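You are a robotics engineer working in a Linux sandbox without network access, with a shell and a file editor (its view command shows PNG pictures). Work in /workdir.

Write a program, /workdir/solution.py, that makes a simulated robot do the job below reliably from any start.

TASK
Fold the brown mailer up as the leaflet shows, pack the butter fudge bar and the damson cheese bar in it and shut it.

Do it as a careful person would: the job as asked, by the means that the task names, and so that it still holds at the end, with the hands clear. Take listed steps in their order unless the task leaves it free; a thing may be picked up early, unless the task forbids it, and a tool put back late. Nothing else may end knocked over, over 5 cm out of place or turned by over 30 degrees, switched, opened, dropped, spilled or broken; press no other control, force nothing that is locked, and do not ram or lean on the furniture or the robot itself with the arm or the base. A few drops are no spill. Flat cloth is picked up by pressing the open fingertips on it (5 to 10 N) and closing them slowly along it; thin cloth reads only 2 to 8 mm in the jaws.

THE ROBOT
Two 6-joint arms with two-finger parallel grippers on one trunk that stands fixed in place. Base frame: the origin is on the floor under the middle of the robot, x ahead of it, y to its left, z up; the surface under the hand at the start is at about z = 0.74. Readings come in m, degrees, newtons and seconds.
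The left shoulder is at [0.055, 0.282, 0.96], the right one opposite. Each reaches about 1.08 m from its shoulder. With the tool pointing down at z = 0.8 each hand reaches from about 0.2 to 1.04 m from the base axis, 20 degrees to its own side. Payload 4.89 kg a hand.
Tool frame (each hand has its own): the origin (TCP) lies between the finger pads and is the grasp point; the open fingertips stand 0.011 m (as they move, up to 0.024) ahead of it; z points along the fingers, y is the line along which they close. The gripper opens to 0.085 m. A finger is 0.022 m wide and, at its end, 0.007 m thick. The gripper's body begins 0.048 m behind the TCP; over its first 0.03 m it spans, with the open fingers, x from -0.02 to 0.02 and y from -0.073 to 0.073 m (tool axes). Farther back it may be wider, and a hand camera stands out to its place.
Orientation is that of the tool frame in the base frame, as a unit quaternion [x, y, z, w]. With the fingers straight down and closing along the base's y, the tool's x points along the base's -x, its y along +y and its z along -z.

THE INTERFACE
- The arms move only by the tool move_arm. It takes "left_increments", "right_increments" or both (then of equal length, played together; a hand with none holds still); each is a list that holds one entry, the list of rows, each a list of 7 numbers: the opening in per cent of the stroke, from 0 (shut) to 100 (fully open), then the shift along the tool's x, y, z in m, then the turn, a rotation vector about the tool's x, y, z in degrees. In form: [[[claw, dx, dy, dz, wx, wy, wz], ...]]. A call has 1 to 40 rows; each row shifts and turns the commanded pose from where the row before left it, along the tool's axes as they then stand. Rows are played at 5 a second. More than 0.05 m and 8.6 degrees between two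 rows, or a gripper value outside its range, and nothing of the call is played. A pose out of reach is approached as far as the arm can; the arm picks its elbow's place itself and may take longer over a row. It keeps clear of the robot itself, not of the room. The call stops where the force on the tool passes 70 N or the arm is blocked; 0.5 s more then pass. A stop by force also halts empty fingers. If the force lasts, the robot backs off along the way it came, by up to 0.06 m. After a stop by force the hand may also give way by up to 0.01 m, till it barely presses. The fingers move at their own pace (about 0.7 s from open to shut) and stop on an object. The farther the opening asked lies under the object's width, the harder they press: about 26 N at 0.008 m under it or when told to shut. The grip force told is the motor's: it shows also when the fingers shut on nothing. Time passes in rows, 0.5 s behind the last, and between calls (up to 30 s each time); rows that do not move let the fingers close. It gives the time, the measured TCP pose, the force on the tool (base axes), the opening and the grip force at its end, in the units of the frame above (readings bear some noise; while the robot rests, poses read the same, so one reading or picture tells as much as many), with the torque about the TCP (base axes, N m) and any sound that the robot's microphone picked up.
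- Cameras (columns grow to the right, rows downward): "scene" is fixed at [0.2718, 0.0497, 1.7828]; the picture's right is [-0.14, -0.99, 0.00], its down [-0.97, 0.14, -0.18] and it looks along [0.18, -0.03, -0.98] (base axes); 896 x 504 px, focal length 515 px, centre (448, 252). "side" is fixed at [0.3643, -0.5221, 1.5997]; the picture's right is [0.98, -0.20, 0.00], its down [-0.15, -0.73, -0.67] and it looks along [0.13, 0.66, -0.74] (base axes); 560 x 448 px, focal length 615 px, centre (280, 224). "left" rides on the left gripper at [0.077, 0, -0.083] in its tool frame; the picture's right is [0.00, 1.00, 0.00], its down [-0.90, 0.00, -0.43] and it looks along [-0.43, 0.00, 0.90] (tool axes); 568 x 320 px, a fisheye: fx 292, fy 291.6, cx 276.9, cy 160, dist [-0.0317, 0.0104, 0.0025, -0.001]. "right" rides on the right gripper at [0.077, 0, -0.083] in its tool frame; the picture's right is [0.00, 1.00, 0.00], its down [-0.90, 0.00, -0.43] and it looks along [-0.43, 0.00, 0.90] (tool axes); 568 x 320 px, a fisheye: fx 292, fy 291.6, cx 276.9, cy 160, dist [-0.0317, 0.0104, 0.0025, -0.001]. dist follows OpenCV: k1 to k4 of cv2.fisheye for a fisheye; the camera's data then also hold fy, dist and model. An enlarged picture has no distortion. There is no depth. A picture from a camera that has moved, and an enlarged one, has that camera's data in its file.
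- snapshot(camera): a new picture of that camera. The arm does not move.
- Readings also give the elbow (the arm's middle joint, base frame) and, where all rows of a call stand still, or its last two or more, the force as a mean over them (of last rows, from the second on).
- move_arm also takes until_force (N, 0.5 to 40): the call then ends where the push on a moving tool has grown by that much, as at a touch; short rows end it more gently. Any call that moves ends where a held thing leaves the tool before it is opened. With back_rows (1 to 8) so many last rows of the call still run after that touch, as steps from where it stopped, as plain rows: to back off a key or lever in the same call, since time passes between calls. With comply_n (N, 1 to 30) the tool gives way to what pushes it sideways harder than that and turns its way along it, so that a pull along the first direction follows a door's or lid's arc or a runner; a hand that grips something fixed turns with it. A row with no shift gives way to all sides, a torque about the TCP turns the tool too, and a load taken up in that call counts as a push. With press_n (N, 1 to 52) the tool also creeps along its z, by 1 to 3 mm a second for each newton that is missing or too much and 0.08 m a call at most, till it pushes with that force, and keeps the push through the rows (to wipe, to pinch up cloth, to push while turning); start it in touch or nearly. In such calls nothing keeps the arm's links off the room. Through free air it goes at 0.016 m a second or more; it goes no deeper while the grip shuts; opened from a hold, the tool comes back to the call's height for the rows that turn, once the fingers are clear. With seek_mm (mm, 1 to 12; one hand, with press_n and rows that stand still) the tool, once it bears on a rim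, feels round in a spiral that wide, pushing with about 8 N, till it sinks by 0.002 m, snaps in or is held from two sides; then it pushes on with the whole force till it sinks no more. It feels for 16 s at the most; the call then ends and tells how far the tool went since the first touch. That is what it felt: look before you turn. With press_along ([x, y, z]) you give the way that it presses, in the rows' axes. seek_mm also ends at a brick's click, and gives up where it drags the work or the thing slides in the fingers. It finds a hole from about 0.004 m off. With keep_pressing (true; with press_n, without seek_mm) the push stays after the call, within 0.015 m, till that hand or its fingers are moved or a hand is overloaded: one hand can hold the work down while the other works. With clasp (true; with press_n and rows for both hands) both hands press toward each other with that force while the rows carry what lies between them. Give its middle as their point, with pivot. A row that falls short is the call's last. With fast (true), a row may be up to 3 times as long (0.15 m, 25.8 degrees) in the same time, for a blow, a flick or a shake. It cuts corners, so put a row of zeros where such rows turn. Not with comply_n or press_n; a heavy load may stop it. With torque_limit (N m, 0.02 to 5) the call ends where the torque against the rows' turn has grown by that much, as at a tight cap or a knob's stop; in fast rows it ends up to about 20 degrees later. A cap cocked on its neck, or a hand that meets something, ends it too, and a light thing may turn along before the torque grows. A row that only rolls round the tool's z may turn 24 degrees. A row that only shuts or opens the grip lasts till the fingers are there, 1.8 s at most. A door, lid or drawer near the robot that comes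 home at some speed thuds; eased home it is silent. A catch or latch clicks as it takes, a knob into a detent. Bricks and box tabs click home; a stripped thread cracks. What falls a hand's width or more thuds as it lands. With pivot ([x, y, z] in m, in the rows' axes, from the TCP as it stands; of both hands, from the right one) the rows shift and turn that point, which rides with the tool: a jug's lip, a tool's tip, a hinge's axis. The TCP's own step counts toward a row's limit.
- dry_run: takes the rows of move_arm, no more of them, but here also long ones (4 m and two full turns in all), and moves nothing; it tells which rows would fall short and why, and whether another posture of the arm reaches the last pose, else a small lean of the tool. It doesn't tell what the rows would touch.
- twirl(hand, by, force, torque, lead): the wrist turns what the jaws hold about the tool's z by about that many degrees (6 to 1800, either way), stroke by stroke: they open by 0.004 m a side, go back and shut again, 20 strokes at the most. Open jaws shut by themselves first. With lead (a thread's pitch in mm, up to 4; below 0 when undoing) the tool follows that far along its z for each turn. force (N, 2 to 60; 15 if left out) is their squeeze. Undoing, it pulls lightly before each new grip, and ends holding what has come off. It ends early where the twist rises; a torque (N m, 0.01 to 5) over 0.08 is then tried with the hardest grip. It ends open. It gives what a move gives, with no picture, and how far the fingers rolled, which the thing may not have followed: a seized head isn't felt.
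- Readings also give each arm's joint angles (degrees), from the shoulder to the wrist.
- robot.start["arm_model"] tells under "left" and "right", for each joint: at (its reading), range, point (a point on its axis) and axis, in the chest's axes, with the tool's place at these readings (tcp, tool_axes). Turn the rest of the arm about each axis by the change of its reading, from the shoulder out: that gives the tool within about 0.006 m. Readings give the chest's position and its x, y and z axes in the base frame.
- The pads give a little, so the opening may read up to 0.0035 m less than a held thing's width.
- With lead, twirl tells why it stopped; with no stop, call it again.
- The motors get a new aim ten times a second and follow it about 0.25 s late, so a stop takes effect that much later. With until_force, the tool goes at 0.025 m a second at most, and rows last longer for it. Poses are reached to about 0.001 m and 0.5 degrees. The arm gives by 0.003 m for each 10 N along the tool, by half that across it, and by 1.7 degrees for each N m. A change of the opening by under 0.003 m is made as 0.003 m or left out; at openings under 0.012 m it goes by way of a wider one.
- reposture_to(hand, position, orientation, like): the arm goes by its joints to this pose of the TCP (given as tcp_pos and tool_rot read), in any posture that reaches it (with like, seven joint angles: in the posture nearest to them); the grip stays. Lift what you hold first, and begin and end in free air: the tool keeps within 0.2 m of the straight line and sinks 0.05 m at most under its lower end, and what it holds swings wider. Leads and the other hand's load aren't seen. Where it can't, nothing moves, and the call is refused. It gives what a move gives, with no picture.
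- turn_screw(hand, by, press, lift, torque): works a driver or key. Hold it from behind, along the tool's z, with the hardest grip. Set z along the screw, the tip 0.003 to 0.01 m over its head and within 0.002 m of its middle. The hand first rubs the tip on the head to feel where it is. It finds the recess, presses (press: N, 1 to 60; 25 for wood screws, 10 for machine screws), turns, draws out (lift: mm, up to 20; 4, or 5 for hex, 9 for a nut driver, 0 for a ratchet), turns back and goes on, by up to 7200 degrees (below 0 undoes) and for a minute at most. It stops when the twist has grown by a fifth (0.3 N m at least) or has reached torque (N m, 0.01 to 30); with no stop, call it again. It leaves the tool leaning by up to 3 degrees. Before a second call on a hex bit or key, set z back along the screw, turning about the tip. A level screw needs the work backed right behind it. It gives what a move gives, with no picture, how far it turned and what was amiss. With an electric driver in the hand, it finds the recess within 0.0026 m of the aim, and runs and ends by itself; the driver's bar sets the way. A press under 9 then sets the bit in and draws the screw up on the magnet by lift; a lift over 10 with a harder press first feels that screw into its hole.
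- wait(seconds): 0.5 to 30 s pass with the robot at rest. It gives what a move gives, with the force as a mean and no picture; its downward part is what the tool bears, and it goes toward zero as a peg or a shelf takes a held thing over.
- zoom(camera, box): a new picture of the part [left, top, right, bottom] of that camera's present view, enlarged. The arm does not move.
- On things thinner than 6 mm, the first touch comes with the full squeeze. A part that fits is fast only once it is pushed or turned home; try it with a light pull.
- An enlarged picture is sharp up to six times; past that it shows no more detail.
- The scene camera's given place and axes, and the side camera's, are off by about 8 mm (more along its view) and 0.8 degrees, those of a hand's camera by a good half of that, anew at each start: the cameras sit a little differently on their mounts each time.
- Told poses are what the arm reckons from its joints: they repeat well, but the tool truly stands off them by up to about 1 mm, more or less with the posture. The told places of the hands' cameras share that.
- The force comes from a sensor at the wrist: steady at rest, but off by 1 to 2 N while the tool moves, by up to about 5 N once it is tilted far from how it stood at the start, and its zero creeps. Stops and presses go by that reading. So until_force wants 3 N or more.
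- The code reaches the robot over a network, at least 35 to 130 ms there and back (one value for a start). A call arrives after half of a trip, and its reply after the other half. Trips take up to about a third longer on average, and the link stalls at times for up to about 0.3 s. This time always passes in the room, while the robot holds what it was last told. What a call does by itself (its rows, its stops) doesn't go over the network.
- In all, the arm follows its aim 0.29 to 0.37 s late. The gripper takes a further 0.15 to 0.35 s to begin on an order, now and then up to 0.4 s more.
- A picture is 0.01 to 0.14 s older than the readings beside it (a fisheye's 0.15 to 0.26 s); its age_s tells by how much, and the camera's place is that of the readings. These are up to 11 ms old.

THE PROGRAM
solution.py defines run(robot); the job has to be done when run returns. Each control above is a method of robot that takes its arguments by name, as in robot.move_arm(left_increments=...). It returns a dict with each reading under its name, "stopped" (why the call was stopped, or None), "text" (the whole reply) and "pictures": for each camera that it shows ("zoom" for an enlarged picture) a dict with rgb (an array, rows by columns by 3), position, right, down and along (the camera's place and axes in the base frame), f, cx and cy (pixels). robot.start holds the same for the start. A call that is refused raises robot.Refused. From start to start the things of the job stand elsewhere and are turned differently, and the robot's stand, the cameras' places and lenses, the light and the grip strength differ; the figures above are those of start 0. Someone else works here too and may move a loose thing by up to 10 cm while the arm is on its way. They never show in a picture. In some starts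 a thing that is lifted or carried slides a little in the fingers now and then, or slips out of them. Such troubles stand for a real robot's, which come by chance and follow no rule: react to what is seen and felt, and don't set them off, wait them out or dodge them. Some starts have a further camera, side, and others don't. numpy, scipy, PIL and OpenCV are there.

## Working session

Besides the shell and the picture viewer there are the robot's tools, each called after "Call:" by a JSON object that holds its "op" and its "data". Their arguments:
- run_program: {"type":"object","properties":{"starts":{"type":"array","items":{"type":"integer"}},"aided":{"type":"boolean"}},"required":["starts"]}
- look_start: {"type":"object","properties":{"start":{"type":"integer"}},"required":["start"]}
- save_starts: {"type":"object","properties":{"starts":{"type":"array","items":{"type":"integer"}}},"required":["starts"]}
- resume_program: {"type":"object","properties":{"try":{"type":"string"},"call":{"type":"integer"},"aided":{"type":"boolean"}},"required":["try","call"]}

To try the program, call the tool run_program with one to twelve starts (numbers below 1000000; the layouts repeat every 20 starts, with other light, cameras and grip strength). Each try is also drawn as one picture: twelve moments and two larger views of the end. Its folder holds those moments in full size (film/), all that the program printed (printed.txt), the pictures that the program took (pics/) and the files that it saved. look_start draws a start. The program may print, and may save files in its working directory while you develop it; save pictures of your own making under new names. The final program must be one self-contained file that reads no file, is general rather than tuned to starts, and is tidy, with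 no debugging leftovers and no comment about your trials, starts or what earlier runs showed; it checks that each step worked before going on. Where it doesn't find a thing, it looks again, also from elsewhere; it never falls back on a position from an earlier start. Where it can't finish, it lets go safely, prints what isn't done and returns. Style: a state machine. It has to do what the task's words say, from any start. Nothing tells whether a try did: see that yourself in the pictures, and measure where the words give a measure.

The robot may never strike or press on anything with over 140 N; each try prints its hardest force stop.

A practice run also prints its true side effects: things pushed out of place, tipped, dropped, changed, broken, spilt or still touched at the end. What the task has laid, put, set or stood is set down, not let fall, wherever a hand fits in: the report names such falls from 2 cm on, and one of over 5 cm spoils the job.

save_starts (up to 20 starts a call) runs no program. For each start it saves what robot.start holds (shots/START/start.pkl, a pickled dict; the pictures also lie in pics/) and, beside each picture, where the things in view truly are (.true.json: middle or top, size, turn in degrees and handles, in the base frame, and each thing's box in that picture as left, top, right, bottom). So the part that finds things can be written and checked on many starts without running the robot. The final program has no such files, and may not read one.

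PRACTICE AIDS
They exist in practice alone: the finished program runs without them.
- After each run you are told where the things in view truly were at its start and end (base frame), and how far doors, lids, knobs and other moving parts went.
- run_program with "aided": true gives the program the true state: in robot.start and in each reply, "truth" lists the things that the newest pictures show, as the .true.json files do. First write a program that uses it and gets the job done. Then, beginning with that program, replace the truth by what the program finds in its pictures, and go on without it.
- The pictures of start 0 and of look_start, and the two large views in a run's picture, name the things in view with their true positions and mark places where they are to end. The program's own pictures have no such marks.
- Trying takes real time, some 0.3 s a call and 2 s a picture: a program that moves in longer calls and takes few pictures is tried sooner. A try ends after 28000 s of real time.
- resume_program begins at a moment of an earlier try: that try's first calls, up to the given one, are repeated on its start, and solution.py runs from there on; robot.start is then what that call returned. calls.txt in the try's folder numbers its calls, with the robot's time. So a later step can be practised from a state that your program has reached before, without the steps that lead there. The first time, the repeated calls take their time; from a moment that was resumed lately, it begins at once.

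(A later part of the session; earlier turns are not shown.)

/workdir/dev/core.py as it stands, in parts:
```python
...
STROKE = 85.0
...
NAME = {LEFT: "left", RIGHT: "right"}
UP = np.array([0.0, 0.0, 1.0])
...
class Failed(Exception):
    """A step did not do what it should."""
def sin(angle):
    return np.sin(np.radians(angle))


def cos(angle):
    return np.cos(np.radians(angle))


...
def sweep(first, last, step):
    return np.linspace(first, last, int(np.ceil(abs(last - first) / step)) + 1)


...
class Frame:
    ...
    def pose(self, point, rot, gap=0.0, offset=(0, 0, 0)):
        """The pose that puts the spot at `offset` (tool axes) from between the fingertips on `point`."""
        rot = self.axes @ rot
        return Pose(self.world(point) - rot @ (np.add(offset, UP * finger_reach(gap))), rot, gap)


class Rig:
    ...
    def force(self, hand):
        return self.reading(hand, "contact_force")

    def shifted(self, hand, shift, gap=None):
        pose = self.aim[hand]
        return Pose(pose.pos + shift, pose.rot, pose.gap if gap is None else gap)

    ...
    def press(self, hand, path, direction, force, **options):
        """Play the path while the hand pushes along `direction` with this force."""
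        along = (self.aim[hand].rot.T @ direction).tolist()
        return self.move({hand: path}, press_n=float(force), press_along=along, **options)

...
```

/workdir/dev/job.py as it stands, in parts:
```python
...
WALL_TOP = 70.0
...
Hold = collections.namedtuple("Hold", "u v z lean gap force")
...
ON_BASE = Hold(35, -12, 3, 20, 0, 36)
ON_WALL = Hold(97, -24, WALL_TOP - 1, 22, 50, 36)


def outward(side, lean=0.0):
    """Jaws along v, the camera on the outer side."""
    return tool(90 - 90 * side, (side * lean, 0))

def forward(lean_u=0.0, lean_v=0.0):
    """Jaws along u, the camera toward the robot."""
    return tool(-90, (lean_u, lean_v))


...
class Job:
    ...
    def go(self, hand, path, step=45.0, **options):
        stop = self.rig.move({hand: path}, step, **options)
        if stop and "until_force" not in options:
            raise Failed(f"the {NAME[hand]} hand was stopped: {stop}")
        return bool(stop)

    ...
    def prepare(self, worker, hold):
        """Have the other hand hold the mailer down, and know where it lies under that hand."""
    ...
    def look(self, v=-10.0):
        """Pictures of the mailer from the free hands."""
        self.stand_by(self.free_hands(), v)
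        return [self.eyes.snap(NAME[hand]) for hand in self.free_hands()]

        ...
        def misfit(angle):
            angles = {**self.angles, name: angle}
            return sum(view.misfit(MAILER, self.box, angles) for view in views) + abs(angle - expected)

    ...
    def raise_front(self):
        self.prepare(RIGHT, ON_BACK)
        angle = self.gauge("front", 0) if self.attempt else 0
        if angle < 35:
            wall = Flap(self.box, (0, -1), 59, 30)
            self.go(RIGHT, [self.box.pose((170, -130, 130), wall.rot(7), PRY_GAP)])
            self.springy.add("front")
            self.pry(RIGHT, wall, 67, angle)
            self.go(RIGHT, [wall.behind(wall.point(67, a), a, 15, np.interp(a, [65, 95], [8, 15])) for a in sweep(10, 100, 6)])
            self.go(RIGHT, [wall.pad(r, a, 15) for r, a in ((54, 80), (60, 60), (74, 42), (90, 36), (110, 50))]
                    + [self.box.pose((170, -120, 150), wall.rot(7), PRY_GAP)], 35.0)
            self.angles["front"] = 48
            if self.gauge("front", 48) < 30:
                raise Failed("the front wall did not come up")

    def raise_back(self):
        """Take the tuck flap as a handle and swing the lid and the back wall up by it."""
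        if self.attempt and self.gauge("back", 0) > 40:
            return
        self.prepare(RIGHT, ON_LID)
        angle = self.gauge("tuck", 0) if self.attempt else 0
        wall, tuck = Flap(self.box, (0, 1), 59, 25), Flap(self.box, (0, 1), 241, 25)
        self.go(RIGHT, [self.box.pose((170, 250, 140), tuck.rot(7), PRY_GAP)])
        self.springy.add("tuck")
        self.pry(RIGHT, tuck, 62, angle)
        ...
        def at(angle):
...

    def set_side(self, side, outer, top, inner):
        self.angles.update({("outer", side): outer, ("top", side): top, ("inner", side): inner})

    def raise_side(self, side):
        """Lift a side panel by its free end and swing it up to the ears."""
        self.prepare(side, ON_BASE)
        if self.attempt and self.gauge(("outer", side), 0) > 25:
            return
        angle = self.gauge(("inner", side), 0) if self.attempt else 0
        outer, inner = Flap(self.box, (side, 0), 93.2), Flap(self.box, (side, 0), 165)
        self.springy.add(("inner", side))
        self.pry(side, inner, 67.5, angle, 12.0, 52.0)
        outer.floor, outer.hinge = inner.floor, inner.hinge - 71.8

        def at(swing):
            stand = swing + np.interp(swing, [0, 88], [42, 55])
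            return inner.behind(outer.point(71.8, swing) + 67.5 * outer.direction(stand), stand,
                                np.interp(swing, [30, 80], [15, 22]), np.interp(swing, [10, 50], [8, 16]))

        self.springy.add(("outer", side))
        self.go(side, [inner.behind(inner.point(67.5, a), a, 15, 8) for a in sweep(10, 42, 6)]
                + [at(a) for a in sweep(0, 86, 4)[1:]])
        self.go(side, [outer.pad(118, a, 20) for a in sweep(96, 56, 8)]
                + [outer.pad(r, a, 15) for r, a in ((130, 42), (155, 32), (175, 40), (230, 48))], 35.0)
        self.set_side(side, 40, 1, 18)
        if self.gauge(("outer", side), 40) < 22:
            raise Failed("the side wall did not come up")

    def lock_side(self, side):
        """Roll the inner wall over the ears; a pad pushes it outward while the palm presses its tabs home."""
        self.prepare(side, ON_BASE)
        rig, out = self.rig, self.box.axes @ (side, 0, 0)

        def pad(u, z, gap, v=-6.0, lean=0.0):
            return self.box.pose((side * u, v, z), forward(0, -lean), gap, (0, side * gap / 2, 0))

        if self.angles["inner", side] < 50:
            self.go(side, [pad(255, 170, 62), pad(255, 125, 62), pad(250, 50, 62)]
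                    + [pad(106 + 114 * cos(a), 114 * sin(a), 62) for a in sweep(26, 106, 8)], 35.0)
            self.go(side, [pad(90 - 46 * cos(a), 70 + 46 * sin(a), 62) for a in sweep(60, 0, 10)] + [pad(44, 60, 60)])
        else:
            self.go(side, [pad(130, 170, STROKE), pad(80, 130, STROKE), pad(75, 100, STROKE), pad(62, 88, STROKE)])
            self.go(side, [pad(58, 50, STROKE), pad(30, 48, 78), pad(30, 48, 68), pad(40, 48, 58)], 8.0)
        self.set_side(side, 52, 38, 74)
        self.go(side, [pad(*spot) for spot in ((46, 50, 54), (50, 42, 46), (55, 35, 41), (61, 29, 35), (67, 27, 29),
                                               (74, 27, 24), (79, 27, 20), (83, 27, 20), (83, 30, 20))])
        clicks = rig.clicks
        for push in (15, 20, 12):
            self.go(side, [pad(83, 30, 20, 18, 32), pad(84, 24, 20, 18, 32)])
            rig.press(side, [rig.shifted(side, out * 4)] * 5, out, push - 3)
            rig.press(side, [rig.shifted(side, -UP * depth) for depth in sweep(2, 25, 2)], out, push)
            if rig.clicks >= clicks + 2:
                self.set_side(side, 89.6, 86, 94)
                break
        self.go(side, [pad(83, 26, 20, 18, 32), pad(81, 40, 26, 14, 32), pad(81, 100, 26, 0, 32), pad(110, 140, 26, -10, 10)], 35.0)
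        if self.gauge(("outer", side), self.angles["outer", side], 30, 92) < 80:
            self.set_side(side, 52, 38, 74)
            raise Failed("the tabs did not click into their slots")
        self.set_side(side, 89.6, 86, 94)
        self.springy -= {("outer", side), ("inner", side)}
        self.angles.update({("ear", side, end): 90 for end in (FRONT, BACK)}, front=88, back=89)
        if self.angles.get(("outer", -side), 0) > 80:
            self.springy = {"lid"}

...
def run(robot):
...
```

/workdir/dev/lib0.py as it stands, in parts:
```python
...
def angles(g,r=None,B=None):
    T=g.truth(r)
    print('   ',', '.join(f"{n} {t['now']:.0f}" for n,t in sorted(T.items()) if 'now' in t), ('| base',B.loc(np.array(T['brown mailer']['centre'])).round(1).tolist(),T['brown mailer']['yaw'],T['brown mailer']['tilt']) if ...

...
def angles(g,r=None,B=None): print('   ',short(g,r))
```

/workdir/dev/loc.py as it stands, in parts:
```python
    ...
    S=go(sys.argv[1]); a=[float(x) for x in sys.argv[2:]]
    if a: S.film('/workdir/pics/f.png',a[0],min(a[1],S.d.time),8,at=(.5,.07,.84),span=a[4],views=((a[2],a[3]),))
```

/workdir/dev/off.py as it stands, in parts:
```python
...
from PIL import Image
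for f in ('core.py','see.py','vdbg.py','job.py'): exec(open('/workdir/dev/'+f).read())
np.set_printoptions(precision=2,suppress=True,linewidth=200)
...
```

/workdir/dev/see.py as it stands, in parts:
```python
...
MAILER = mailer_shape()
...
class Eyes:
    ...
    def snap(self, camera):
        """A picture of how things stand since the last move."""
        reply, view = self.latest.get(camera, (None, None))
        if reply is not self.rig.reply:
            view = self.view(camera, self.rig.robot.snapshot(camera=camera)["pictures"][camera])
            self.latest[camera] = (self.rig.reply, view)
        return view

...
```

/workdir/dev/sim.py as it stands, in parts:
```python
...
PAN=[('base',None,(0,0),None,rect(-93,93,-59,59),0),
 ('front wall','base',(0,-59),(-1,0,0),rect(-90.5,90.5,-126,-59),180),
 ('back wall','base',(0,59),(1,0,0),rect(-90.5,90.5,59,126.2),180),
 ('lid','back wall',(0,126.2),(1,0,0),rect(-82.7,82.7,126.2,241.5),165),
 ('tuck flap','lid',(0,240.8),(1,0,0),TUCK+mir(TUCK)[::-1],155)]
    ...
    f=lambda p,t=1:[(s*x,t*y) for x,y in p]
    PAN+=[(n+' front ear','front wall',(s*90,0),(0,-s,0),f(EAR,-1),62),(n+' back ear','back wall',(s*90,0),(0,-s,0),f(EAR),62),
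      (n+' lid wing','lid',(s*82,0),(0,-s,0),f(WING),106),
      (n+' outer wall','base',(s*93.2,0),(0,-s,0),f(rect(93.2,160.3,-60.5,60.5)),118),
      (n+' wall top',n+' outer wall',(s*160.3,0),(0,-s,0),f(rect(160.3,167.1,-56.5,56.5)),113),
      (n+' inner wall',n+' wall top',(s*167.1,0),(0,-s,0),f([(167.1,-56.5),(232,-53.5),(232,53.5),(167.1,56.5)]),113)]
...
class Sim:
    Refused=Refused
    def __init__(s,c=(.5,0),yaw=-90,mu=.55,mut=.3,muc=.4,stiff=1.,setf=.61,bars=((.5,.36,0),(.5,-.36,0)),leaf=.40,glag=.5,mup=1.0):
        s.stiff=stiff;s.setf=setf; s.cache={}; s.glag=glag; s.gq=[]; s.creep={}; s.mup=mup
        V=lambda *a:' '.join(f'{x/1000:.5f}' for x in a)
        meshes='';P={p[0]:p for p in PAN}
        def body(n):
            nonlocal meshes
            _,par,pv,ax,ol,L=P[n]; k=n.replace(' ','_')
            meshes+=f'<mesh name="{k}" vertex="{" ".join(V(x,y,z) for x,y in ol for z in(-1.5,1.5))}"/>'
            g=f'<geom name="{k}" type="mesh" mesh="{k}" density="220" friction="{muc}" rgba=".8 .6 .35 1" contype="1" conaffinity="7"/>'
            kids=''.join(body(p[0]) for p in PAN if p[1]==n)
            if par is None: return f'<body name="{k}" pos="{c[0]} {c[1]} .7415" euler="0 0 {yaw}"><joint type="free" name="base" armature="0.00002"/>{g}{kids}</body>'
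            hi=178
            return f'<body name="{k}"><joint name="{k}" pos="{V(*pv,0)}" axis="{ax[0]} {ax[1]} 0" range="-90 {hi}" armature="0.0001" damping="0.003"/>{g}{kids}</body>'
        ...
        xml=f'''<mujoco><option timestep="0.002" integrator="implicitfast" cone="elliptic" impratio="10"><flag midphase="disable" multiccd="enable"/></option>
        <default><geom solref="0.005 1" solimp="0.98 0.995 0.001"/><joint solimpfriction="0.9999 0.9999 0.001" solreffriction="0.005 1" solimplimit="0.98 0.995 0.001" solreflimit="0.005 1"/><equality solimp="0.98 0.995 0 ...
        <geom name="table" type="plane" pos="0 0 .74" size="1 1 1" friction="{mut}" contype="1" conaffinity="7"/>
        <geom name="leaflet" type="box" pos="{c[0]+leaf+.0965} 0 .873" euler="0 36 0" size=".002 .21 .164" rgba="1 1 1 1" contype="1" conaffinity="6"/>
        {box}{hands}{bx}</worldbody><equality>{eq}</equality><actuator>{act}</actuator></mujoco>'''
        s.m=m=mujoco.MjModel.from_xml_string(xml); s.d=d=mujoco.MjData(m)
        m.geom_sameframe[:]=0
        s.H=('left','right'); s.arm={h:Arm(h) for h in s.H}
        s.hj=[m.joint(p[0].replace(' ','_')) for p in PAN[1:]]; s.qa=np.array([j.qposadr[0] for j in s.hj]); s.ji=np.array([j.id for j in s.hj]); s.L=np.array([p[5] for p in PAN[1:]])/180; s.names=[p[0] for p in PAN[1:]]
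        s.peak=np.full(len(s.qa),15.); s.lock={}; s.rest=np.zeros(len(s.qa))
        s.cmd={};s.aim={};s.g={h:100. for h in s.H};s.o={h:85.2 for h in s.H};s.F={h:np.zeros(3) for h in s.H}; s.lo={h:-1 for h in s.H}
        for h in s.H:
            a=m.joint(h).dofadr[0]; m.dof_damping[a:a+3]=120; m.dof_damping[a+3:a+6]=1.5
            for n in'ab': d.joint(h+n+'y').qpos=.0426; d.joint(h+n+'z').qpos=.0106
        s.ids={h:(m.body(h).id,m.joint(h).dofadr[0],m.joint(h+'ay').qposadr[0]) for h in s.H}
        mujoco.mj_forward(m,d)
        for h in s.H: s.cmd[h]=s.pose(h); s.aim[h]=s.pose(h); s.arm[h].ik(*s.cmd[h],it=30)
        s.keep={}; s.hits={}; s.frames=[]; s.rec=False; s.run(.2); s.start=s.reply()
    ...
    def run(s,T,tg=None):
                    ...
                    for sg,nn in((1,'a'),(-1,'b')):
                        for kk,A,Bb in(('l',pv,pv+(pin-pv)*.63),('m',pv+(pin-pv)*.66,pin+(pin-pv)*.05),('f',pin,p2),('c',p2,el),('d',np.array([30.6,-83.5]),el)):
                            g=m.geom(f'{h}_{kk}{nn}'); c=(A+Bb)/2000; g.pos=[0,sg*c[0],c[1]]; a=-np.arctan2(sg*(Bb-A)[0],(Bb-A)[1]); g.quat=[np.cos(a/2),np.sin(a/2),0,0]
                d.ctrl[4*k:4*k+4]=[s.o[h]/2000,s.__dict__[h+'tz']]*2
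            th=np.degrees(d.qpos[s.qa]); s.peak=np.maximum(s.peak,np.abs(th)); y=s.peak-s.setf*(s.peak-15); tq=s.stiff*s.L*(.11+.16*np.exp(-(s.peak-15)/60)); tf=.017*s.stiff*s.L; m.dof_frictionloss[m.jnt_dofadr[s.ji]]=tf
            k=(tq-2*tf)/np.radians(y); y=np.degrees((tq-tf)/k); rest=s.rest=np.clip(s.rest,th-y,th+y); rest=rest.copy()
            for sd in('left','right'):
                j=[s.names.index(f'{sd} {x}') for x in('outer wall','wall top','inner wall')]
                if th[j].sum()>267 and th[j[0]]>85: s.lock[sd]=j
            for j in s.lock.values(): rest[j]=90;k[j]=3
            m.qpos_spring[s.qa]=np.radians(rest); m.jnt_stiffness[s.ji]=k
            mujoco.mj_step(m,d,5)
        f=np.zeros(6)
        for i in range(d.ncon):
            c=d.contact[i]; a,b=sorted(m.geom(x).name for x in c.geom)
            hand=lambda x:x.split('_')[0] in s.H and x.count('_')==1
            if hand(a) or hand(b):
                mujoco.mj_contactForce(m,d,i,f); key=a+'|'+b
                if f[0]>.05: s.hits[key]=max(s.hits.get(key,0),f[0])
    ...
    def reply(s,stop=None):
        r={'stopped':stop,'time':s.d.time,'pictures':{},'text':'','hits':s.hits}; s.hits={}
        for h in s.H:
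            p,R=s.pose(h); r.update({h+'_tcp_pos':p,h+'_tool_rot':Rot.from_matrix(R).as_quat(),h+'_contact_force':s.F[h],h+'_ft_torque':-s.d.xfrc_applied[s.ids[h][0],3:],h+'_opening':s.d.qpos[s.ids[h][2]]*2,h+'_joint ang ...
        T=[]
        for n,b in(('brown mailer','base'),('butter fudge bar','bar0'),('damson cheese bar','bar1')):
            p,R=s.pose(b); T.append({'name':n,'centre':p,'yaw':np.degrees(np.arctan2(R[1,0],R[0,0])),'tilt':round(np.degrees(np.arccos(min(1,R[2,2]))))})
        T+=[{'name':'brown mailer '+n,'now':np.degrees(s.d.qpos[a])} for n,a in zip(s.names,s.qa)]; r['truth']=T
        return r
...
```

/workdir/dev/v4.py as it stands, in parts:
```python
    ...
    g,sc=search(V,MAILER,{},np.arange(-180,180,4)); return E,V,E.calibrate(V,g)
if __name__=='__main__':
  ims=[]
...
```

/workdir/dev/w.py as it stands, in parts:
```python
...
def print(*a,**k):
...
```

```bash
cd /workdir && python3 - <<'E'
s=open('dev/sim.py').read()
s=s.replace("glag=.5,mup=1.0):","glag=.5,mup=1.0,each={}):")
s=s.replace("""            kids=''.join(body(p[0]) for p in PAN if p[1]==n)
""","""            bx_=lambda nm,a,b,c,d:f'<geom name="{nm}" type="box" pos="{V((a+b)/2,(c+d)/2,0)}" size="{V(abs(b-a)/2,abs(d-c)/2,1.5)}" density="220" friction="{muc}" rgba=".8 .6 .35 1" contype="1" conaffinity="7"/>'
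            if n=='base':
                g=bx_('base',-84.5,84.5,-59,59)+''.join(bx_(f'base{sg}{i}',sg*a,sg*b,c_,d_) for sg in(1,-1) for i,(a,b,c_,d_) in enumerate(((89.3,93,-59,59),(84.5,89.3,-59,-43.5),(84.5,89.3,-18.7,18.7),(84.5,89.3,43.5,59))))
            if 'inner' in n:
                sg=1 if 'right' in n else -1; g+=''.join(bx_(f'tab{sg}{t}',sg*231,sg*235.4,t*20.5,t*41.5) for t in(1,-1))
            kids=''.join(body(p[0]) for p in PAN if p[1]==n)
""")
s=s.replace("s.names=[p[0] for p in PAN[1:]]\n","s.names=[p[0] for p in PAN[1:]]\n        s.L=s.L*np.array([np.prod([v for k_,v in each.items() if k_ in n]) for n in s.names]); s.heard=''\n")
s=s.replace("""                if th[j].sum()>267 and th[j[0]]>85: s.lock[sd]=j
            for j in s.lock.values(): rest[j]=90;k[j]=3
""","""                if th[j].sum()>268 and th[j[0]]>85 and th[j[1]]>79 and sd not in s.lock: s.lock[sd]=j; s.heard='click, click'
""")
s=s.replace("'hits':s.hits}; s.hits={}","'hits':s.hits,'heard':s.heard}; s.hits={}; r['text']='heard '+s.heard if s.heard else ''; s.heard=''")
open('dev/sim.py','w').write(s)
E
cat > dev/rj.py <<'E'
"""Run Job steps in the replica with perfect vision."""
import sys; sys.path.insert(0,'/workdir/dev')
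from sim import *
SRC=lambda:''.join(open('/workdir/dev/'+f).read() for f in ['core.py','dbg.py','see.py','job.py'])
def tname(n):
    S={-1:'left',1:'right'}
    if isinstance(n,str): return {'front':'front wall','back':'back wall','lid':'lid','tuck':'tuck flap'}[n]
    return S[n[1]]+' '+{'ear':('front ear' if n[-1]<0 else 'back ear'),'wing':'lid wing','outer':'outer wall','top':'wall top','inner':'inner wall'}[n[0]]
EARS={'front':(86,159),'back':(86,159),**{('ear',a,b):(83,160) for a in(1,-1) for b in(1,-1)}}
def make(angles=EARS,c=(.48,-.03),err=(0,0,0),edit='',**k):
    k={'mut':.6,'muc':.6,'bars':((.5,.42,0),(.5,-.45,0)),'leaf':.6,**k}
    S=Sim(c,-90,**k); ns={}; exec(SRC()+edit,ns)
    for n,(a,p) in angles.items():
        i=S.names.index(tname(n)); S.d.qpos[S.qa[i]]=np.radians(a); S.peak[i]=p; S.rest[i]=a
    S.run(.3); S.start=S.reply(); S.rec=True
    job=ns['Job'](S); job.angles={n:a for n,(a,p) in angles.items()}
    class V:
        def moved_since(s,e): return False
    job.eyes.snap=lambda c:V()
    def locate():
        job.look(); t=S.reply()['truth'][0]; job.box=ns['Dbg'].B=ns['Frame'](t['centre'][0]*1000+err[1],t['centre'][1]*1000-err[0],t['yaw']+err[2])
    def gauge(n,*a,**k):
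        job.look(); job.angles[n]=np.degrees(S.d.qpos[S.qa[S.names.index(tname(n))]]); return job.angles[n]
    job.box=ns['Dbg'].B=ns['Frame'](c[0]*1000,c[1]*1000,-90); job.locate=locate; job.gauge=gauge
    return S,job,ns
def film(S,t0,t1,az=180,el=10,span=.3,at=(0,0,.8),n=8,c=(.48,-.03)):
    S.film('/workdir/pics/f.png',t0,min(t1,S.d.time),n,at=(c[0]+at[0],c[1]+at[1],at[2]),span=span,views=((az,el),))
E
cat > dev/k1.py <<'E'
from rj import *
import time
each=eval(sys.argv[1]); t=time.time()
S,job,ns=make(each=each); ns['Dbg'].skip=('E','BW','FW')
ns['Dbg'].quiet=True
job.raise_side(1); ns['Dbg'].quiet=False; t0=S.d.time
try: job.lock_side(1)
except ns['Failed'] as e: print(e)
print(t0,time.time()-t)
if len(sys.argv)>2: film(S,*eval(sys.argv[2]),at=(0,-.09,.81))
E
cd dev; (python3 k1.py "{'top':.85}" | cut -c1-230 > /tmp/a &  python3 k1.py "{'top':1.2}" | cut -c1-230 >/tmp/b; wait); cat /tmp/a /tmp/b
```

```text
43s [lF36] r(106,-6,110) o62 | RIW4 ROW87 RWT38 @-0,-0,1 y0 right_ca|right_inner_wall=1 right_fa|right_inner_wall=0 right_backa|right_inner_wall=1
45s [lF36] r(74,-6,61) F0.4,0.0,2.3 o60 | RIW9 ROW90 RWT92 @-0,-0,1 y0 right_backa|right_inner_wall=0
48s [lF36] r(88,-6,28) e-4,-0,-2 F-10.8,-0.0,-4.4 o21 | RIW94 ROW89 RWT76 @0,0,1 y-0 
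49s [lF36] r(88,15,28) e-5,-3,4 F-13.0,-6.8,10.8 o21 | RIW95 ROW89 RWT76 @0,0,1 y0 
51s [lF36] r(89,16,27) e-5,-2,3 F-11.9,-4.1,7.6 o21 | RIW97 ROW89 RWT75 @0,0,1 y0 
54s [lF36] r(89,17,14) e-6,-0,16 F-14.7,-1.1,38.9 o21 | RIW100 ROW89 RWT74 @0,0,1 y0 right_palm|right_wall_top=33
55s [lF36] r(92,18,23) e-2,-0,-1 F-5.0,-0.5,-2.1 o20 | RIW107 ROW90 RWT69 @0,0,1 y0 right_palm|right_wall_top=8
57s [lF36] r(96,18,23) e-7,-0,-1 F-16.9,-0.3,-1.8 o21 | RIW110 ROW90 RWT70 @0,0,1 y0 right_inner_wall|right_la=6
60s [lF36] r(99,17,12) e-8,-0,14 F-20.2,-0.8,34.2 o21 | RIW89 ROW89 RWT92 @3,0,1 y0 heard click, click right_inner_wall|right_la=17 right_palm|right_wall_top=31
63s [lF36] r(123,-10,140) o26 | RIW91 ROW89 RWT89 @3,0,1 y0 right_palm|right_wall_top=4 right_inner_wall|right_la=4
66s [lF36] r(255,-10,215) o85 | RIW91 ROW89 RWT89 @3,0,1 y0 
36.549999999998704 8.566766262054443
43s [lF36] r(106,-6,110) o62 | RIW34 ROW90 RWT5 @-0,-0,1 y0 right_ca|right_inner_wall=1 right_fa|right_inner_wall=0 right_backa|right_inner_wall=1
45s [lF36] r(74,-6,61) F0.5,0.0,2.1 o60 | RIW101 ROW90 RWT8 @-0,-0,1 y0 right_backa|right_inner_wall=1
48s [lF36] r(90,-6,28) e-3,-0,-2 F-7.7,-0.0,-4.9 o20 | RIW131 ROW90 RWT39 @-0,-0,1 y0 !hands=0
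49s [lF36] r(92,17,25) e-1,-1,1 F-3.7,-1.7,3.0 o20 | RIW127 ROW90 RWT49 @-0,0,1 y0 
51s [lF36] r(96,17,24) e-5,-0,0 F-11.8,-1.2,1.0 o20 | RIW126 ROW90 RWT54 @-0,0,1 y0 right_inner_wall|right_la=6 front_wall|left_cb=0
54s [lF36] r(96,17,12) e-6,-1,14 F-15.1,-1.8,34.0 o20 | RIW90 ROW89 RWT91 @0,0,1 y0 heard click, click front_wall|left_cb=0 right_inner_wall|right_la=10 right_palm|right_wall_top=32
56s [lF36] r(123,-10,140) o26 | RIW111 ROW90 RWT69 @0,0,1 y0 right_palm|right_wall_top=6 right_inner_wall|right_la=7
60s [lF36] r(255,-10,215) o85 | RIW111 ROW90 RWT69 @0,0,1 y0 
36.549999999998704 8.474445581436157
```

```bash
cd /workdir && cat > dev/k2.py <<'E'
from rj import *
from multiprocessing import Pool
RAISED={**EARS,('outer',1):(40,86),('top',1):(0,15),('inner',1):(18,47)}
def swing(job,ns,kind):
    globals().update({k:ns[k] for k in('forward','sin','cos','sweep','UP','ON_BASE')})
    side=1; job.prepare(side,ON_BASE); rig=job.rig; self=job; out=job.box.axes@(side,0,0)
    def pad(u, z, gap, v=-6.0, lean=0.0): return self.box.pose((side * u, v, z), forward(0, -lean), gap, (0, side * gap / 2, 0))
    log=[]
    def note(t): 
        r=rig.reply; th=[np.degrees(S.d.qpos[S.qa[S.names.index('right '+n)]]) for n in('outer wall','wall top','inner wall')]; F=job.box.axes.T@rig.force(side)
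        log.append(f"{t} {th[1]:.0f}/{th[2]:.0f} s{sum(th):.0f} F{F[0]:.0f},{F[2]:.0f}")
    S=rig.robot
    self.go(side, [pad(255, 170, 62), pad(255, 125, 62), pad(250, 50, 62)]+ [pad(106 + 114 * cos(a), 114 * sin(a), 62) for a in sweep(26, 106, 8)], 35.0)
    if kind==0:
        self.go(side, [pad(90 - 46 * cos(a), 70 + 46 * sin(a), 62) for a in sweep(60, 0, 10)] + [pad(44, 60, 60)]); note('a')
        self.go(side, [pad(*spot) for spot in ((46, 50, 54), (50, 42, 46), (55, 35, 41), (61, 29, 35), (67, 27, 29),(74, 27, 24), (79, 27, 20), (83, 27, 20), (83, 30, 20))]); note('b')
    if kind==1:
        self.go(side, [pad(90 - 46 * cos(a), 70 + 46 * sin(a), 62) for a in sweep(60, 0, 10)] + [pad(44, 60, 60)]); note('a')
        self.go(side, [pad(*spot) for spot in ((46, 50, 54), (49, 42, 48), (52, 33, 46), (56, 24, 42), (60,18,38),(60,16,38),(60,16,38))]); note('a2')
        self.go(side, [pad(*spot) for spot in ((63, 16, 34),(66, 17, 31),(69, 18, 28), (72, 19, 25),(75, 21, 22),(78,23,20), (80, 25, 20),(82,27,20), (84, 29, 20), (85, 31, 20),(86,33,20))]); note('b')
    if kind==2:
        self.go(side, [pad(90 - r * cos(a), 70 + r * sin(a), 70) for r,a in zip(np.linspace(50,58,7),sweep(60, 0, 10))]); note('a')
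        self.go(side, [pad(88 - r * cos(a), 71 - r * sin(a), 70) for r,a in zip(np.linspace(56,48,6),sweep(0,50,10))]); note('a2')
        self.go(side, [pad(57,34,g) for g in (62,54,46,42,42,42)]+[pad(60,22,40),pad(62,17,38)]); note('a3')
        self.go(side, [pad(*spot) for spot in ((63, 16, 34),(66, 17, 31),(69, 18, 28), (72, 19, 25),(75, 21, 22),(78,23,20), (80, 25, 20),(82,27,20), (84, 29, 20), (85, 31, 20),(86,33,20))]); note('b')
    for push in (15, 20, 12):
        self.go(side, [pad(83, 30, 20, 18, 32), pad(84, 24, 20, 18, 32)])
        rig.press(side, [rig.shifted(side, out * 4)] * 5, out, push - 3); note('c')
        rig.press(side, [rig.shifted(side, -UP * depth) for depth in sweep(2, 25, 2)], out, push); note('d')
        if rig.clicks >= 2: break
    return log
def one(a):
    kind,top,stiff,eu=a
    S,job,ns=make(RAISED,each={'top':top},stiff=stiff,err=(eu,0,0)); ns['Dbg'].quiet=True; S.rec=False
    try: log=swing(job,ns,kind)
    except ns['Failed'] as e: log=[str(e)]
    return f"{a} {'OK' if job.rig.clicks else '--'} slid{(S.pose('base')[0][1]+.03)*-1000:.0f} "+' | '.join(log)
if __name__=='__main__':
    for l in Pool(2).imap(one,[(k,t,s,e) for k in eval(sys.argv[1]) for t,s,e in eval(sys.argv[2])]): print(l)
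E
cd dev; time python3 k2.py 0,1,2 "[(.7,1.3,0),(.85,1,0),(.85,1.3,-1.5),(1,1,1.5),(1.1,1.3,0),(1.3,1.3,0)]"
```

```text
(0, 0.7, 1.3, 0) OK slid3 a 68/38 s195 F0,2 | b 82/86 s256 F-15,-6 | c 80/90 s258 F-12,9 | d 78/93 s260 F-15,39 | c 70/110 s270 F-16,-3 | d 92/88 s270 F-20,34
(0, 0.85, 1, 0) OK slid3 a 63/43 s196 F0,2 | b 75/96 s260 F-9,-5 | c 73/99 s262 F-12,7 | d 73/101 s263 F-15,39 | c 70/111 s270 F-17,-2 | d 91/90 s270 F-20,34
(0, 0.85, 1.3, -1.5) OK slid3 a 62/44 s195 F0,2 | b 84/83 s256 F-13,-4 | c 82/87 s257 F-12,10 | d 79/91 s259 F-15,39 | c 69/111 s270 F-15,-2 | d 91/89 s270 F-20,34
(0, 1, 1, 1.5) OK slid0 a 10/99 s199 F1,2 | b 45/129 s264 F-6,-5 | c 55/124 s270 F-12,1 | d 91/90 s270 F-15,34
(0, 1.1, 1.3, 0) OK slid0 a 9/99 s198 F1,3 | b 38/132 s260 F-9,-5 | c 53/126 s270 F-12,1 | d 91/90 s270 F-15,34
(0, 1.3, 1.3, 0) OK slid0 a 7/101 s198 F1,3 | b 34/134 s259 F-11,-6 | c 52/128 s270 F-12,1 | d 91/90 s270 F-15,34
(1, 0.7, 1.3, 0) OK slid4 a 68/38 s195 F0,2 | a2 94/59 s243 F-1,3 | b 72/101 s262 F-12,-8 | c 71/103 s263 F-12,5 | d 71/104 s265 F-15,39 | c 71/109 s270 F-17,-2 | d 92/89 s270 F-20,34
(1, 0.85, 1, 0) OK slid4 a 63/43 s196 F0,2 | a2 93/61 s243 F-1,2 | b 68/107 s265 F-8,-6 | c 68/110 s268 F-11,2 | d 69/110 s269 F-15,40 | c 71/109 s270 F-17,-1 | d 91/90 s270 F-20,34
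(1, 0.85, 1.3, -1.5) OK slid3 a 62/44 s195 F0,2 | a2 94/58 s242 F-1,3 | b 74/98 s261 F-11,-7 | c 73/99 s262 F-12,6 | d 73/101 s263 F-15,39 | c 69/111 s270 F-16,-2 | d 92/89 s270 F-20,34
(1, 1, 1, 1.5) OK slid0 a 10/99 s199 F1,2 | a2 13/139 s243 F-3,1 | b 50/128 s268 F-7,-5 | c 56/124 s270 F-12,1 | d 91/90 s270 F-15,34
(1, 1.1, 1.3, 0) OK slid0 a 9/99 s198 F1,3 | a2 10/140 s241 F-3,1 | b 40/133 s263 F-11,-7 | c 53/126 s270 F-12,1 | d 91/90 s270 F-15,34
(1, 1.3, 1.3, 0) OK slid1 a 7/101 s198 F1,3 | a2 9/141 s241 F-3,1 | b 35/135 s260 F-14,-7 | c 52/128 s270 F-12,1 | d 91/90 s270 F-15,34
(2, 0.7, 1.3, 0) OK slid4 a 53/40 s183 F1,2 | a2 70/71 s228 F-4,-0 | a3 92/63 s244 F-1,2 | b 71/102 s263 F-11,-8 | c 71/104 s264 F-12,5 | d 71/105 s265 F-15,39 | c 71/109 s270 F-17,-2 | d 91/89 s270 F-20,34
(2, 0.85, 1, 0) OK slid0 a 14/81 s186 F1,2 | a2 9/130 s228 F-5,-0 | a3 15/138 s244 F-2,2 | b 49/127 s266 F-6,-5 | c 56/123 s270 F-12,1 | d 91/90 s270 F-15,34
(2, 0.85, 1.3, -1.5) OK slid0 a 14/81 s185 F1,2 | a2 9/129 s225 F-7,-0 | a3 13/139 s242 F-2,1 | b 42/130 s263 F-8,-5 | c 55/125 s270 F-12,0 | d 91/90 s270 F-15,34
(2, 1, 1, 1.5) OK slid0 a 10/86 s186 F1,2 | a2 7/134 s229 F-4,-0 | a3 16/138 s245 F-2,4 | b 50/128 s268 F-7,-5 | c 56/124 s270 F-12,1 | d 91/90 s270 F-15,34
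(2, 1.1, 1.3, 0) OK slid0 a 9/86 s185 F1,2 | a2 7/132 s226 F-7,-0 | a3 13/140 s243 F-3,4 | b 39/133 s262 F-11,-7 | c 53/126 s270 F-12,1 | d 91/90 s270 F-15,34
(2, 1.3, 1.3, 0) OK slid1 a 7/88 s186 F1,2 | a2 6/132 s226 F-7,-0 | a3 12/140 s243 F-3,5 | b 34/135 s260 F-14,-8 | c 52/128 s270 F-12,1 | d 91/90 s270 F-15,34
real	0m50.646s
user	1m38.728s
sys	0m0.153s
```

```bash
cd /workdir && python3 - <<'E'
s=open('dev/k2.py').read()
s=s.replace("    for push in (15, 20, 12):","""    if kind in(3,4):
        r0,r1,g=((60,40,62),(62,44,70))[kind-3]
        self.go(side, [pad(92+r0*cos(116),75+r0*sin(116),g)]+[pad(92 + r * cos(a), 75 + r * sin(a), g) for r,a in zip(np.linspace(r0,r1,9),np.linspace(124,196,9))]); note('a')
        self.go(side, [pad(*spot) for spot in ((50, 52, 54), (52, 43, 46), (55, 35, 41), (61, 29, 35), (67, 27, 29),(74, 27, 24), (79, 27, 20), (83, 27, 20), (83, 30, 20))]); note('b')
    for push in (15, 20, 12):""")
open('dev/k2.py','w').write(s)
E
cd dev; time python3 k2.py 3,4 "[(.55,1,0),(.6,1.3,0),(.65,1,0),(.7,1.3,0),(.75,1,1.5),(.85,1.3,-1.5),(1.3,1.3,0)]"
```

```text
(3, 0.55, 1, 0) OK slid2 a 74/36 s186 F-1,4 | b 72/101 s262 F-7,-5 | c 71/103 s263 F-12,6 | d 71/105 s265 F-15,39 | c 70/111 s270 F-17,-1 | d 93/88 s270 F-20,34
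(3, 0.6, 1.3, 0) OK slid3 a 74/36 s187 F-1,4 | b 74/97 s260 F-9,-6 | c 73/99 s262 F-12,7 | d 73/101 s263 F-15,39 | c 69/111 s270 F-17,-2 | d 93/88 s270 F-20,34
(3, 0.65, 1, 0) OK slid3 a 73/37 s188 F-1,3 | b 71/102 s262 F-6,-5 | c 70/105 s264 F-12,5 | d 70/106 s266 F-15,39 | c 69/111 s270 F-17,-1 | d 93/88 s270 F-20,34
(3, 0.7, 1.3, 0) OK slid1 a 72/38 s188 F-0,2 | b 72/100 s261 F-7,-5 | c 71/102 s263 F-12,6 | d 71/104 s265 F-15,39 | c 69/112 s270 F-17,-1 | d 93/88 s270 F-20,34
(3, 0.75, 1, 1.5) OK slid0 a 71/39 s189 F-0,2 | b 69/107 s265 F-5,-4 | c 70/111 s270 F-11,3 | d 92/89 s270 F-15,34
(3, 0.85, 1.3, -1.5) OK slid0 a 12/98 s193 F-0,2 | b 38/131 s259 F-7,-4 | c 55/125 s270 F-12,0 | d 91/90 s270 F-15,34
(3, 1.3, 1.3, 0) OK slid1 a 8/103 s193 F-0,2 | b 34/134 s259 F-11,-6 | c 52/128 s270 F-12,1 | d 91/90 s270 F-14,34
(4, 0.55, 1, 0) OK slid3 a 74/36 s188 F-1,3 | b 75/95 s260 F-10,-6 | c 74/98 s261 F-12,7 | d 73/101 s263 F-15,39 | c 71/110 s270 F-17,-2 | d 93/88 s270 F-20,34
(4, 0.6, 1.3, 0) OK slid2 a 75/36 s188 F-1,3 | b 80/89 s257 F-13,-6 | c 78/92 s259 F-12,9 | d 77/95 s260 F-15,39 | c 70/110 s270 F-17,-3 | d 93/88 s270 F-20,34
(4, 0.65, 1, 0) OK slid2 a 73/37 s189 F-1,2 | b 73/98 s261 F-8,-5 | c 72/101 s262 F-12,6 | d 72/103 s264 F-15,39 | c 70/111 s270 F-17,-2 | d 93/88 s270 F-20,34
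(4, 0.7, 1.3, 0) OK slid2 a 72/38 s189 F-0,2 | b 79/90 s258 F-13,-6 | c 77/94 s259 F-12,8 | d 76/96 s261 F-15,39 | c 70/110 s270 F-17,-2 | d 92/89 s270 F-20,34
(4, 0.75, 1, 1.5) OK slid3 a 71/40 s190 F-0,1 | b 73/98 s261 F-11,-5 | c 72/102 s263 F-12,7 | d 72/104 s264 F-15,39 | c 70/110 s270 F-17,-2 | d 91/90 s270 F-20,34
(4, 0.85, 1.3, -1.5) OK slid0 a 12/101 s191 F-0,2 | b 38/131 s259 F-7,-4 | c 55/125 s270 F-12,0 | d 91/90 s270 F-15,34
(4, 1.3, 1.3, 0) OK slid1 a 8/102 s193 F-0,2 | b 34/135 s259 F-11,-5 | c 52/128 s270 F-12,1 | d 91/90 s270 F-15,34
real	0m40.675s
user	1m17.026s
sys	0m0.256s
```

```bash
cd /workdir && python3 - <<'E'
s=open('dev/job.py').read()
a=s.index('    def set_side(self'); b=s.index('    def raise_side(')
s=s[:a]+'''    def side_state(self, side, states):
        """Which of these states a side wall is in, judged from over it, where its lean shows against the table."""
        self.go(side, [self.box.pose((side * 150, -5, 190), forward(side * 12), STROKE)] * 3)
        view = self.eyes.snap(NAME[side])
        names = [(part, side) for part in ("outer", "top", "inner")]
        guesses = [(state, dict(zip(names, (state[0] + lean, *state[1:])))) for state in states
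                   for lean in (-12, -6, 0, 6, 12) if 0 <= state[0] + lean < 92 and (state[0] or not lean)]
        state, angles = min(guesses, key=lambda guess: view.misfit(MAILER, self.box, {**self.angles, **guess[1]}))
        self.angles.update(angles)
        return state

'''+s[b:]
s=s.replace('''        if self.attempt and self.gauge(("outer", side), 0) > 25:
            return
''','''        if self.attempt and self.side_state(side, (FLAT, LIFTED, RAISED)) == RAISED:
            return
''')
s=s.replace('''        self.set_side(side, 40, 1, 18)
        if self.gauge(("outer", side), 40) < 22:
''','''        if self.side_state(side, (FLAT, LIFTED, RAISED)) != RAISED:
''')
a=s.index('    def lock_side('); b=s.index('        self.springy -= {("outer", side), ("inner", side)}')
s=s[:a]+'''    def lock_side(self, side):
        """Roll the inner wall over the ears; a pad pushes it outward while the palm presses its tabs home."""
        self.prepare(side, ON_BASE)
        rig, out = self.rig, self.box.axes @ (side, 0, 0)
        state = self.side_state(side, (RAISED, *ROLLED, LOCKED)) if self.attempt else RAISED

        def pad(u, z, gap=62.0, v=-6.0, lean=0.0):
            return self.box.pose((side * u, v, z), forward(0, -lean), gap, (0, side * gap / 2, 0))

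        if state == RAISED:
            self.go(side, [pad(255, 170), pad(255, 125), pad(250, 50)]
                    + [pad(106 + 114 * cos(a), 114 * sin(a)) for a in sweep(26, 106, 8)], 35.0)
            # A finger that slides toward the crease bends that crease, and leaves the wall's narrow top standing.
            self.go(side, [pad(92 + r * cos(a), 75 + r * sin(a)) for r, a in zip(np.linspace(61, 40, 11), sweep(116, 196, 8))])
        elif state in ROLLED:
            self.go(side, [pad(150, 160), pad(135, 115)])
            self.go(side, [pad(110, 90), pad(97, 72), pad(72, 62), pad(52, 56)], 10.0)
        if state == LOCKED:
            self.go(side, [pad(76, 130, 30), pad(76, 100, 30), pad(76, 50, 30), pad(79, 35, 22)], 20.0)
        else:
            self.angles.update(zip((("outer", side), ("top", side), ("inner", side)), ROLLED[0]))
            self.go(side, [pad(*spot) for spot in ((50, 52, 54), (52, 43, 46), (55, 35, 41), (60, 28, 35), (65, 24, 30),
                                                   (73, 24, 24), (79, 26, 20), (82, 29, 20))], 4.5)
        clicks = rig.clicks
        for push in (15, 18, 12, 20):
            self.go(side, [pad(82, 30, 20, 18, 32), pad(83, 22, 20, 18, 32)])
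            rig.press(side, [rig.shifted(side, out * 4 + UP * rise) for rise in (0, 0, 0, 0, 2, 4, 6, 8)], out, push)
            rig.press(side, [rig.shifted(side, -UP * depth) for depth in sweep(3, 31, 2)], out, push)
            if rig.clicks >= clicks + 2 or state == LOCKED:
                break
        self.go(side, [pad(83, 26, 20, 18, 32), pad(81, 40, 26, 14, 32), pad(81, 100, 26, 0, 32), pad(110, 140, 26, -10, 10)], 35.0)
        if self.side_state(side, (*ROLLED, LOCKED)) != LOCKED:
            raise Failed("the tabs did not click into their slots")
'''+s[b:]
s=s.replace('''ON_WALL = Hold(97, -24, WALL_TOP - 1, 22, 50, 36)
''','''ON_WALL = Hold(97, -24, WALL_TOP - 1, 22, 50, 36)

# The angles of a side wall's outer panel, top and inner panel, as it stands by itself.
FLAT, LIFTED, RAISED, LOCKED = (0, 0, 0), (0, 0, 20), (40, 1, 18), (89.6, 86, 94)
ROLLED = ((46, 38, 74), (46, 54, 36))
''')
open('dev/job.py','w').write(s)
s=open('dev/rj.py').read()
s=s.replace("    job.box=ns['Dbg'].B=ns['Frame'](c[0]","""    def side_state(side,states):
        job.go(side,[job.box.pose((side*150,-5,190),ns['forward'](side*12),85)]*3)
        N=[(p,side) for p in('outer','top','inner')]; th=np.array([np.degrees(S.d.qpos[S.qa[S.names.index(tname(n))]]) for n in N]); job.angles.update(zip(N,th))
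        return min(states,key=lambda s:np.abs(np.cumsum(s)-np.cumsum(th))[[0,2]].sum())
    job.side_state=side_state
    job.box=ns['Dbg'].B=ns['Frame'](c[0]""")
open('dev/rj.py','w').write(s)
E
cat > dev/k3.py <<'E'
from rj import *
from multiprocessing import Pool
ST={'R':((40,86),(0,15),(18,47)),'A':((52,90),(38,70),(74,135)),'B':((50,90),(54,94),(34,70)),'C':((36,90),(50,94),(51,100)),'D':((46,90),(8,25),(55,105))}
def one(a):
    st,top,stiff,eu=a
    S,job,ns=make({**EARS,**dict(zip([(p,1) for p in('outer','top','inner')],ST[st]))},each={'top':top},stiff=stiff,err=(eu,0,0)); ns['Dbg'].quiet=True; S.rec=False
    log=[]; mv=ns['Rig'].move; job.attempt=int(st!='R')
    def m(s,p,*a,**k):
        r=mv(s,p,*a,**k); th=[np.degrees(S.d.qpos[S.qa[S.names.index('right '+n)]]) for n in('outer wall','wall top','inner wall')]; F=job.box.axes.T@s.force(1)
        if sum(th)>150 and 1 in p and job.holder: log.append(f"{th[1]:.0f}/{th[2]:.0f}s{sum(th):.0f}"+(f"F{F[0]:.0f},{F[2]:.0f}" if abs(F).max()>4 else ''))
        return r
    ns['Rig'].move=m
    try: job.lock_side(1)
    except ns['Failed'] as e: log.append(str(e))
    return f"{a} {'OK' if job.rig.clicks else '--'} slid{(S.pose('base')[0][1]+.03)*-1000:.0f} "+' '.join(log)
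if __name__=='__main__':
    for l in Pool(2).imap(one,eval(sys.argv[1])): print(l[:230])
E
cd dev; time python3 k3.py "[('R',.6,1.3,0),('R',.7,1,0),('R',.75,1.3,-2),('R',.85,1.3,2),('R',1.3,1.3,0),('R',1,.8,-2),('A',1,1,0),('B',.7,1.3,0),('B',.85,1,0),('C',.85,1,0),('D',1,1,0),('A',1,1.3,2)]"
```

```text
   TEXT 
22s [lF36] r(73,-6,63) F1.8,0.0,3.9 o43 STOP force | BW89 FW88 LBE83 LFE83 RBE96 RFE151 RIW98 ROW90 RWT9 @-0,-0,1 y0 front_wall|left_cb=10
   TEXT 
22s [lF36] r(73,-6,63) F1.7,0.0,3.6 o43 STOP force | BW89 FW87 LBE83 LFE83 RBE96 RFE158 RIW74 ROW90 RWT32 @-0,-0,1 y0 front_wall|left_cb=8
   TEXT 
22s [lF36] r(76,-6,64) F2.7,0.0,5.3 o47 STOP force | BW90 FW88 LBE83 LFE83 RBE96 RFE162 RIW106 ROW85 RWT2 @-0,0,1 y0 front_wall|left_cb=7
   TEXT 
22s [lF36] r(74,-6,64) F1.6,0.0,3.7 o43 STOP force | BW89 FW88 LBE83 LFE83 RBE96 RFE156 RIW79 ROW89 RWT28 @-0,-0,1 y0 front_wall|left_cb=8
   TEXT 
21s [lF36] r(82,-6,69) F1.9,0.0,5.8 o41 STOP force | BW67 FW72 LBE83 LFE83 RBE157 RFE161 RIW49 ROW81 RWT70 @-0,-0,1 y-0 
   TEXT 
22s [lF36] r(72,-6,63) F0.9,0.0,3.4 o42 STOP force | BW89 FW88 LBE83 LFE83 RBE96 RFE150 RIW96 ROW90 RWT11 @-2,-0,1 y0 front_wall|left_cb=11
('R', 0.6, 1.3, 0) OK slid3 74/36s187 82/85s256F-14,-7 82/86s257F-15,15 77/92s259F-14,-4 77/95s260F-15,39 73/100s262F-9,-2 70/111s270F-17,-10 93/88s270F-18,34 91/88s269 91/88s269
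('R', 0.7, 1, 0) OK slid2 72/38s189 76/94s259F-9,-6 76/95s260F-12,11 67/111s268F-8,-5 93/88s270F-15,34 90/89s269 90/89s269
('R', 0.75, 1.3, -2) OK slid3 70/40s189 86/80s255F-12,-7 85/81s255F-13,16 80/88s257F-14,-3 78/92s259F-15,39 74/98s261F-7,-1 69/111s270F-17,-9 93/88s270F-18,34 91/89s269 91/89s269
('R', 0.85, 1.3, 2) OK slid1 12/99s194 44/129s263F-7,-5 53/125s268 54/126s270F-15,-9 91/90s270F-15,34 71/109s269 71/109s269
('R', 1.3, 1.3, 0) OK slid1 8/102s193 34/134s258F-10,-5 42/131s263F-5,5 50/130s270F-15,-10 91/90s270F-14,34 43/72s150 43/72s150 the tabs did not click into their slots
('R', 1, 0.8, -2) OK slid1 10/100s193 38/130s258F-5,-3 47/126s264 54/126s270F-14,-9 91/90s270F-15,34 76/103s269 76/103s269
('A', 1, 1, 0) -- slid-0 38/74s164 38/74s164 36/72s194F6,22 9/98s197 the right hand was stopped: force
('B', 0.7, 1.3, 0) -- slid-0 65/41s189F9,24 28/79s196 the right hand was stopped: force
('B', 0.85, 1, 0) -- slid-0 64/41s190F8,24 32/74s196 the right hand was stopped: force
('C', 0.85, 1, 0) -- slid-0 65/55s187F11,21 70/49s200F2,6 the right hand was stopped: force
('D', 1, 1, 0) -- slid-0 16/95s191F7,24 2/106s193F3,5 the right hand was stopped: force
('A', 1, 1.3, 2) -- slid-0 38/74s164 38/74s164 37/72s193F7,23 11/96s197 the right hand was stopped: force
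real	0m25.620s
user	0m49.864s
sys	0m0.217s
```

```bash
cd /workdir && python3 - <<'E'
s=open('dev/job.py').read()
s=s.replace('''            self.go(side, [pad(150, 160), pad(135, 115)])
            self.go(side, [pad(110, 90), pad(97, 72), pad(72, 62), pad(52, 56)], 10.0)
''','''            self.go(side, [outer_pad(190, 150), outer_pad(180, 45), outer_pad(160, 25)], 30.0)
            self.go(side, [outer_pad(95 + 54 * cos(a), 54 * sin(a)) for a in sweep(30, 90, 8)]
                    + [outer_pad(96, 54, lean) for lean in sweep(30, 0, 5)], 10.0)
''')
s=s.replace('''        if state == RAISED:
            self.go(side, [pad(255, 170)''','''        def outer_pad(u, z, lean=30.0):
            return self.box.pose((side * u, -6, z), forward(side * lean), 62.0, (0, -side * 31, 0))

        if state == RAISED:
            self.go(side, [pad(255, 170)''')
s=s.replace("""((50, 52, 54), (52, 43, 46),""","""((46, 52, 56), (52, 43, 46),""")
open('dev/job.py','w').write(s)
E
cd dev; time python3 k3.py "[('R',1,1,0),('A',1,1,0),('B',.7,1.3,0),('B',.85,1,0),('C',.85,1,0),('D',1,1,0),('A',1,1.3,2),('D',1.2,1.3,-2)]"
```

```text
('R', 1, 1, 0) OK slid1 10/100s193 40/130s261F-6,-4 49/126s265 53/126s270F-15,-9 91/90s270F-15,34 74/106s269 74/106s269
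('A', 1, 1, 0) OK slid0 38/74s164 53/64s172F8,24 43/70s202 53/121s264 58/119s267 57/123s270F-15,-10 91/90s270F-15,34 70/109s269 70/109s269
('B', 0.7, 1.3, 0) OK slid2 82/32s167F7,21 71/39s198 83/84s256F-15,-7 83/85s257F-15,15 79/90s258F-14,-4 78/93s260F-15,39 74/98s261F-10,-3 70/110s270F-17,-9 93/88s270F-18,34 91/88s269 91/88s269
('B', 0.85, 1, 0) OK slid3 84/30s167F7,21 69/41s199 78/91s258F-11,-6 78/92s259F-13,12 70/103s263F-11,-6 71/106s266F-15,39 68/108s266 70/111s270F-17,-12 93/88s270F-18,34 91/88s269 91/88s269
('C', 0.85, 1, 0) OK slid2 68/54s161F6,17 56/55s200 74/97s260F-7,-5 74/97s261F-10,10 68/112s270F-9,-6 93/88s270F-15,34 90/90s269 90/90s269
('D', 1, 1, 0) OK slid1 18/100s170F7,23 17/95s201 36/133s260F-8,-5 48/127s265 53/126s270F-14,-9 91/90s270F-15,34 75/104s269 75/104s269
('A', 1, 1.3, 2) OK slid0 38/74s164 49/69s172F8,23 43/71s200 54/122s266 59/120s269 57/123s270F-15,-10 91/90s270F-15,34 41/74s169 41/74s169 the tabs did not click into their slots
('D', 1.2, 1.3, -2) OK slid1 16/104s166F7,21 15/95s201 28/137s255F-11,-5 39/132s262F-5,5 50/129s270F-15,-9 91/90s270F-15,34 72/108s269 72/108s269
real	0m27.135s
user	0m49.305s
sys	0m0.143s
```

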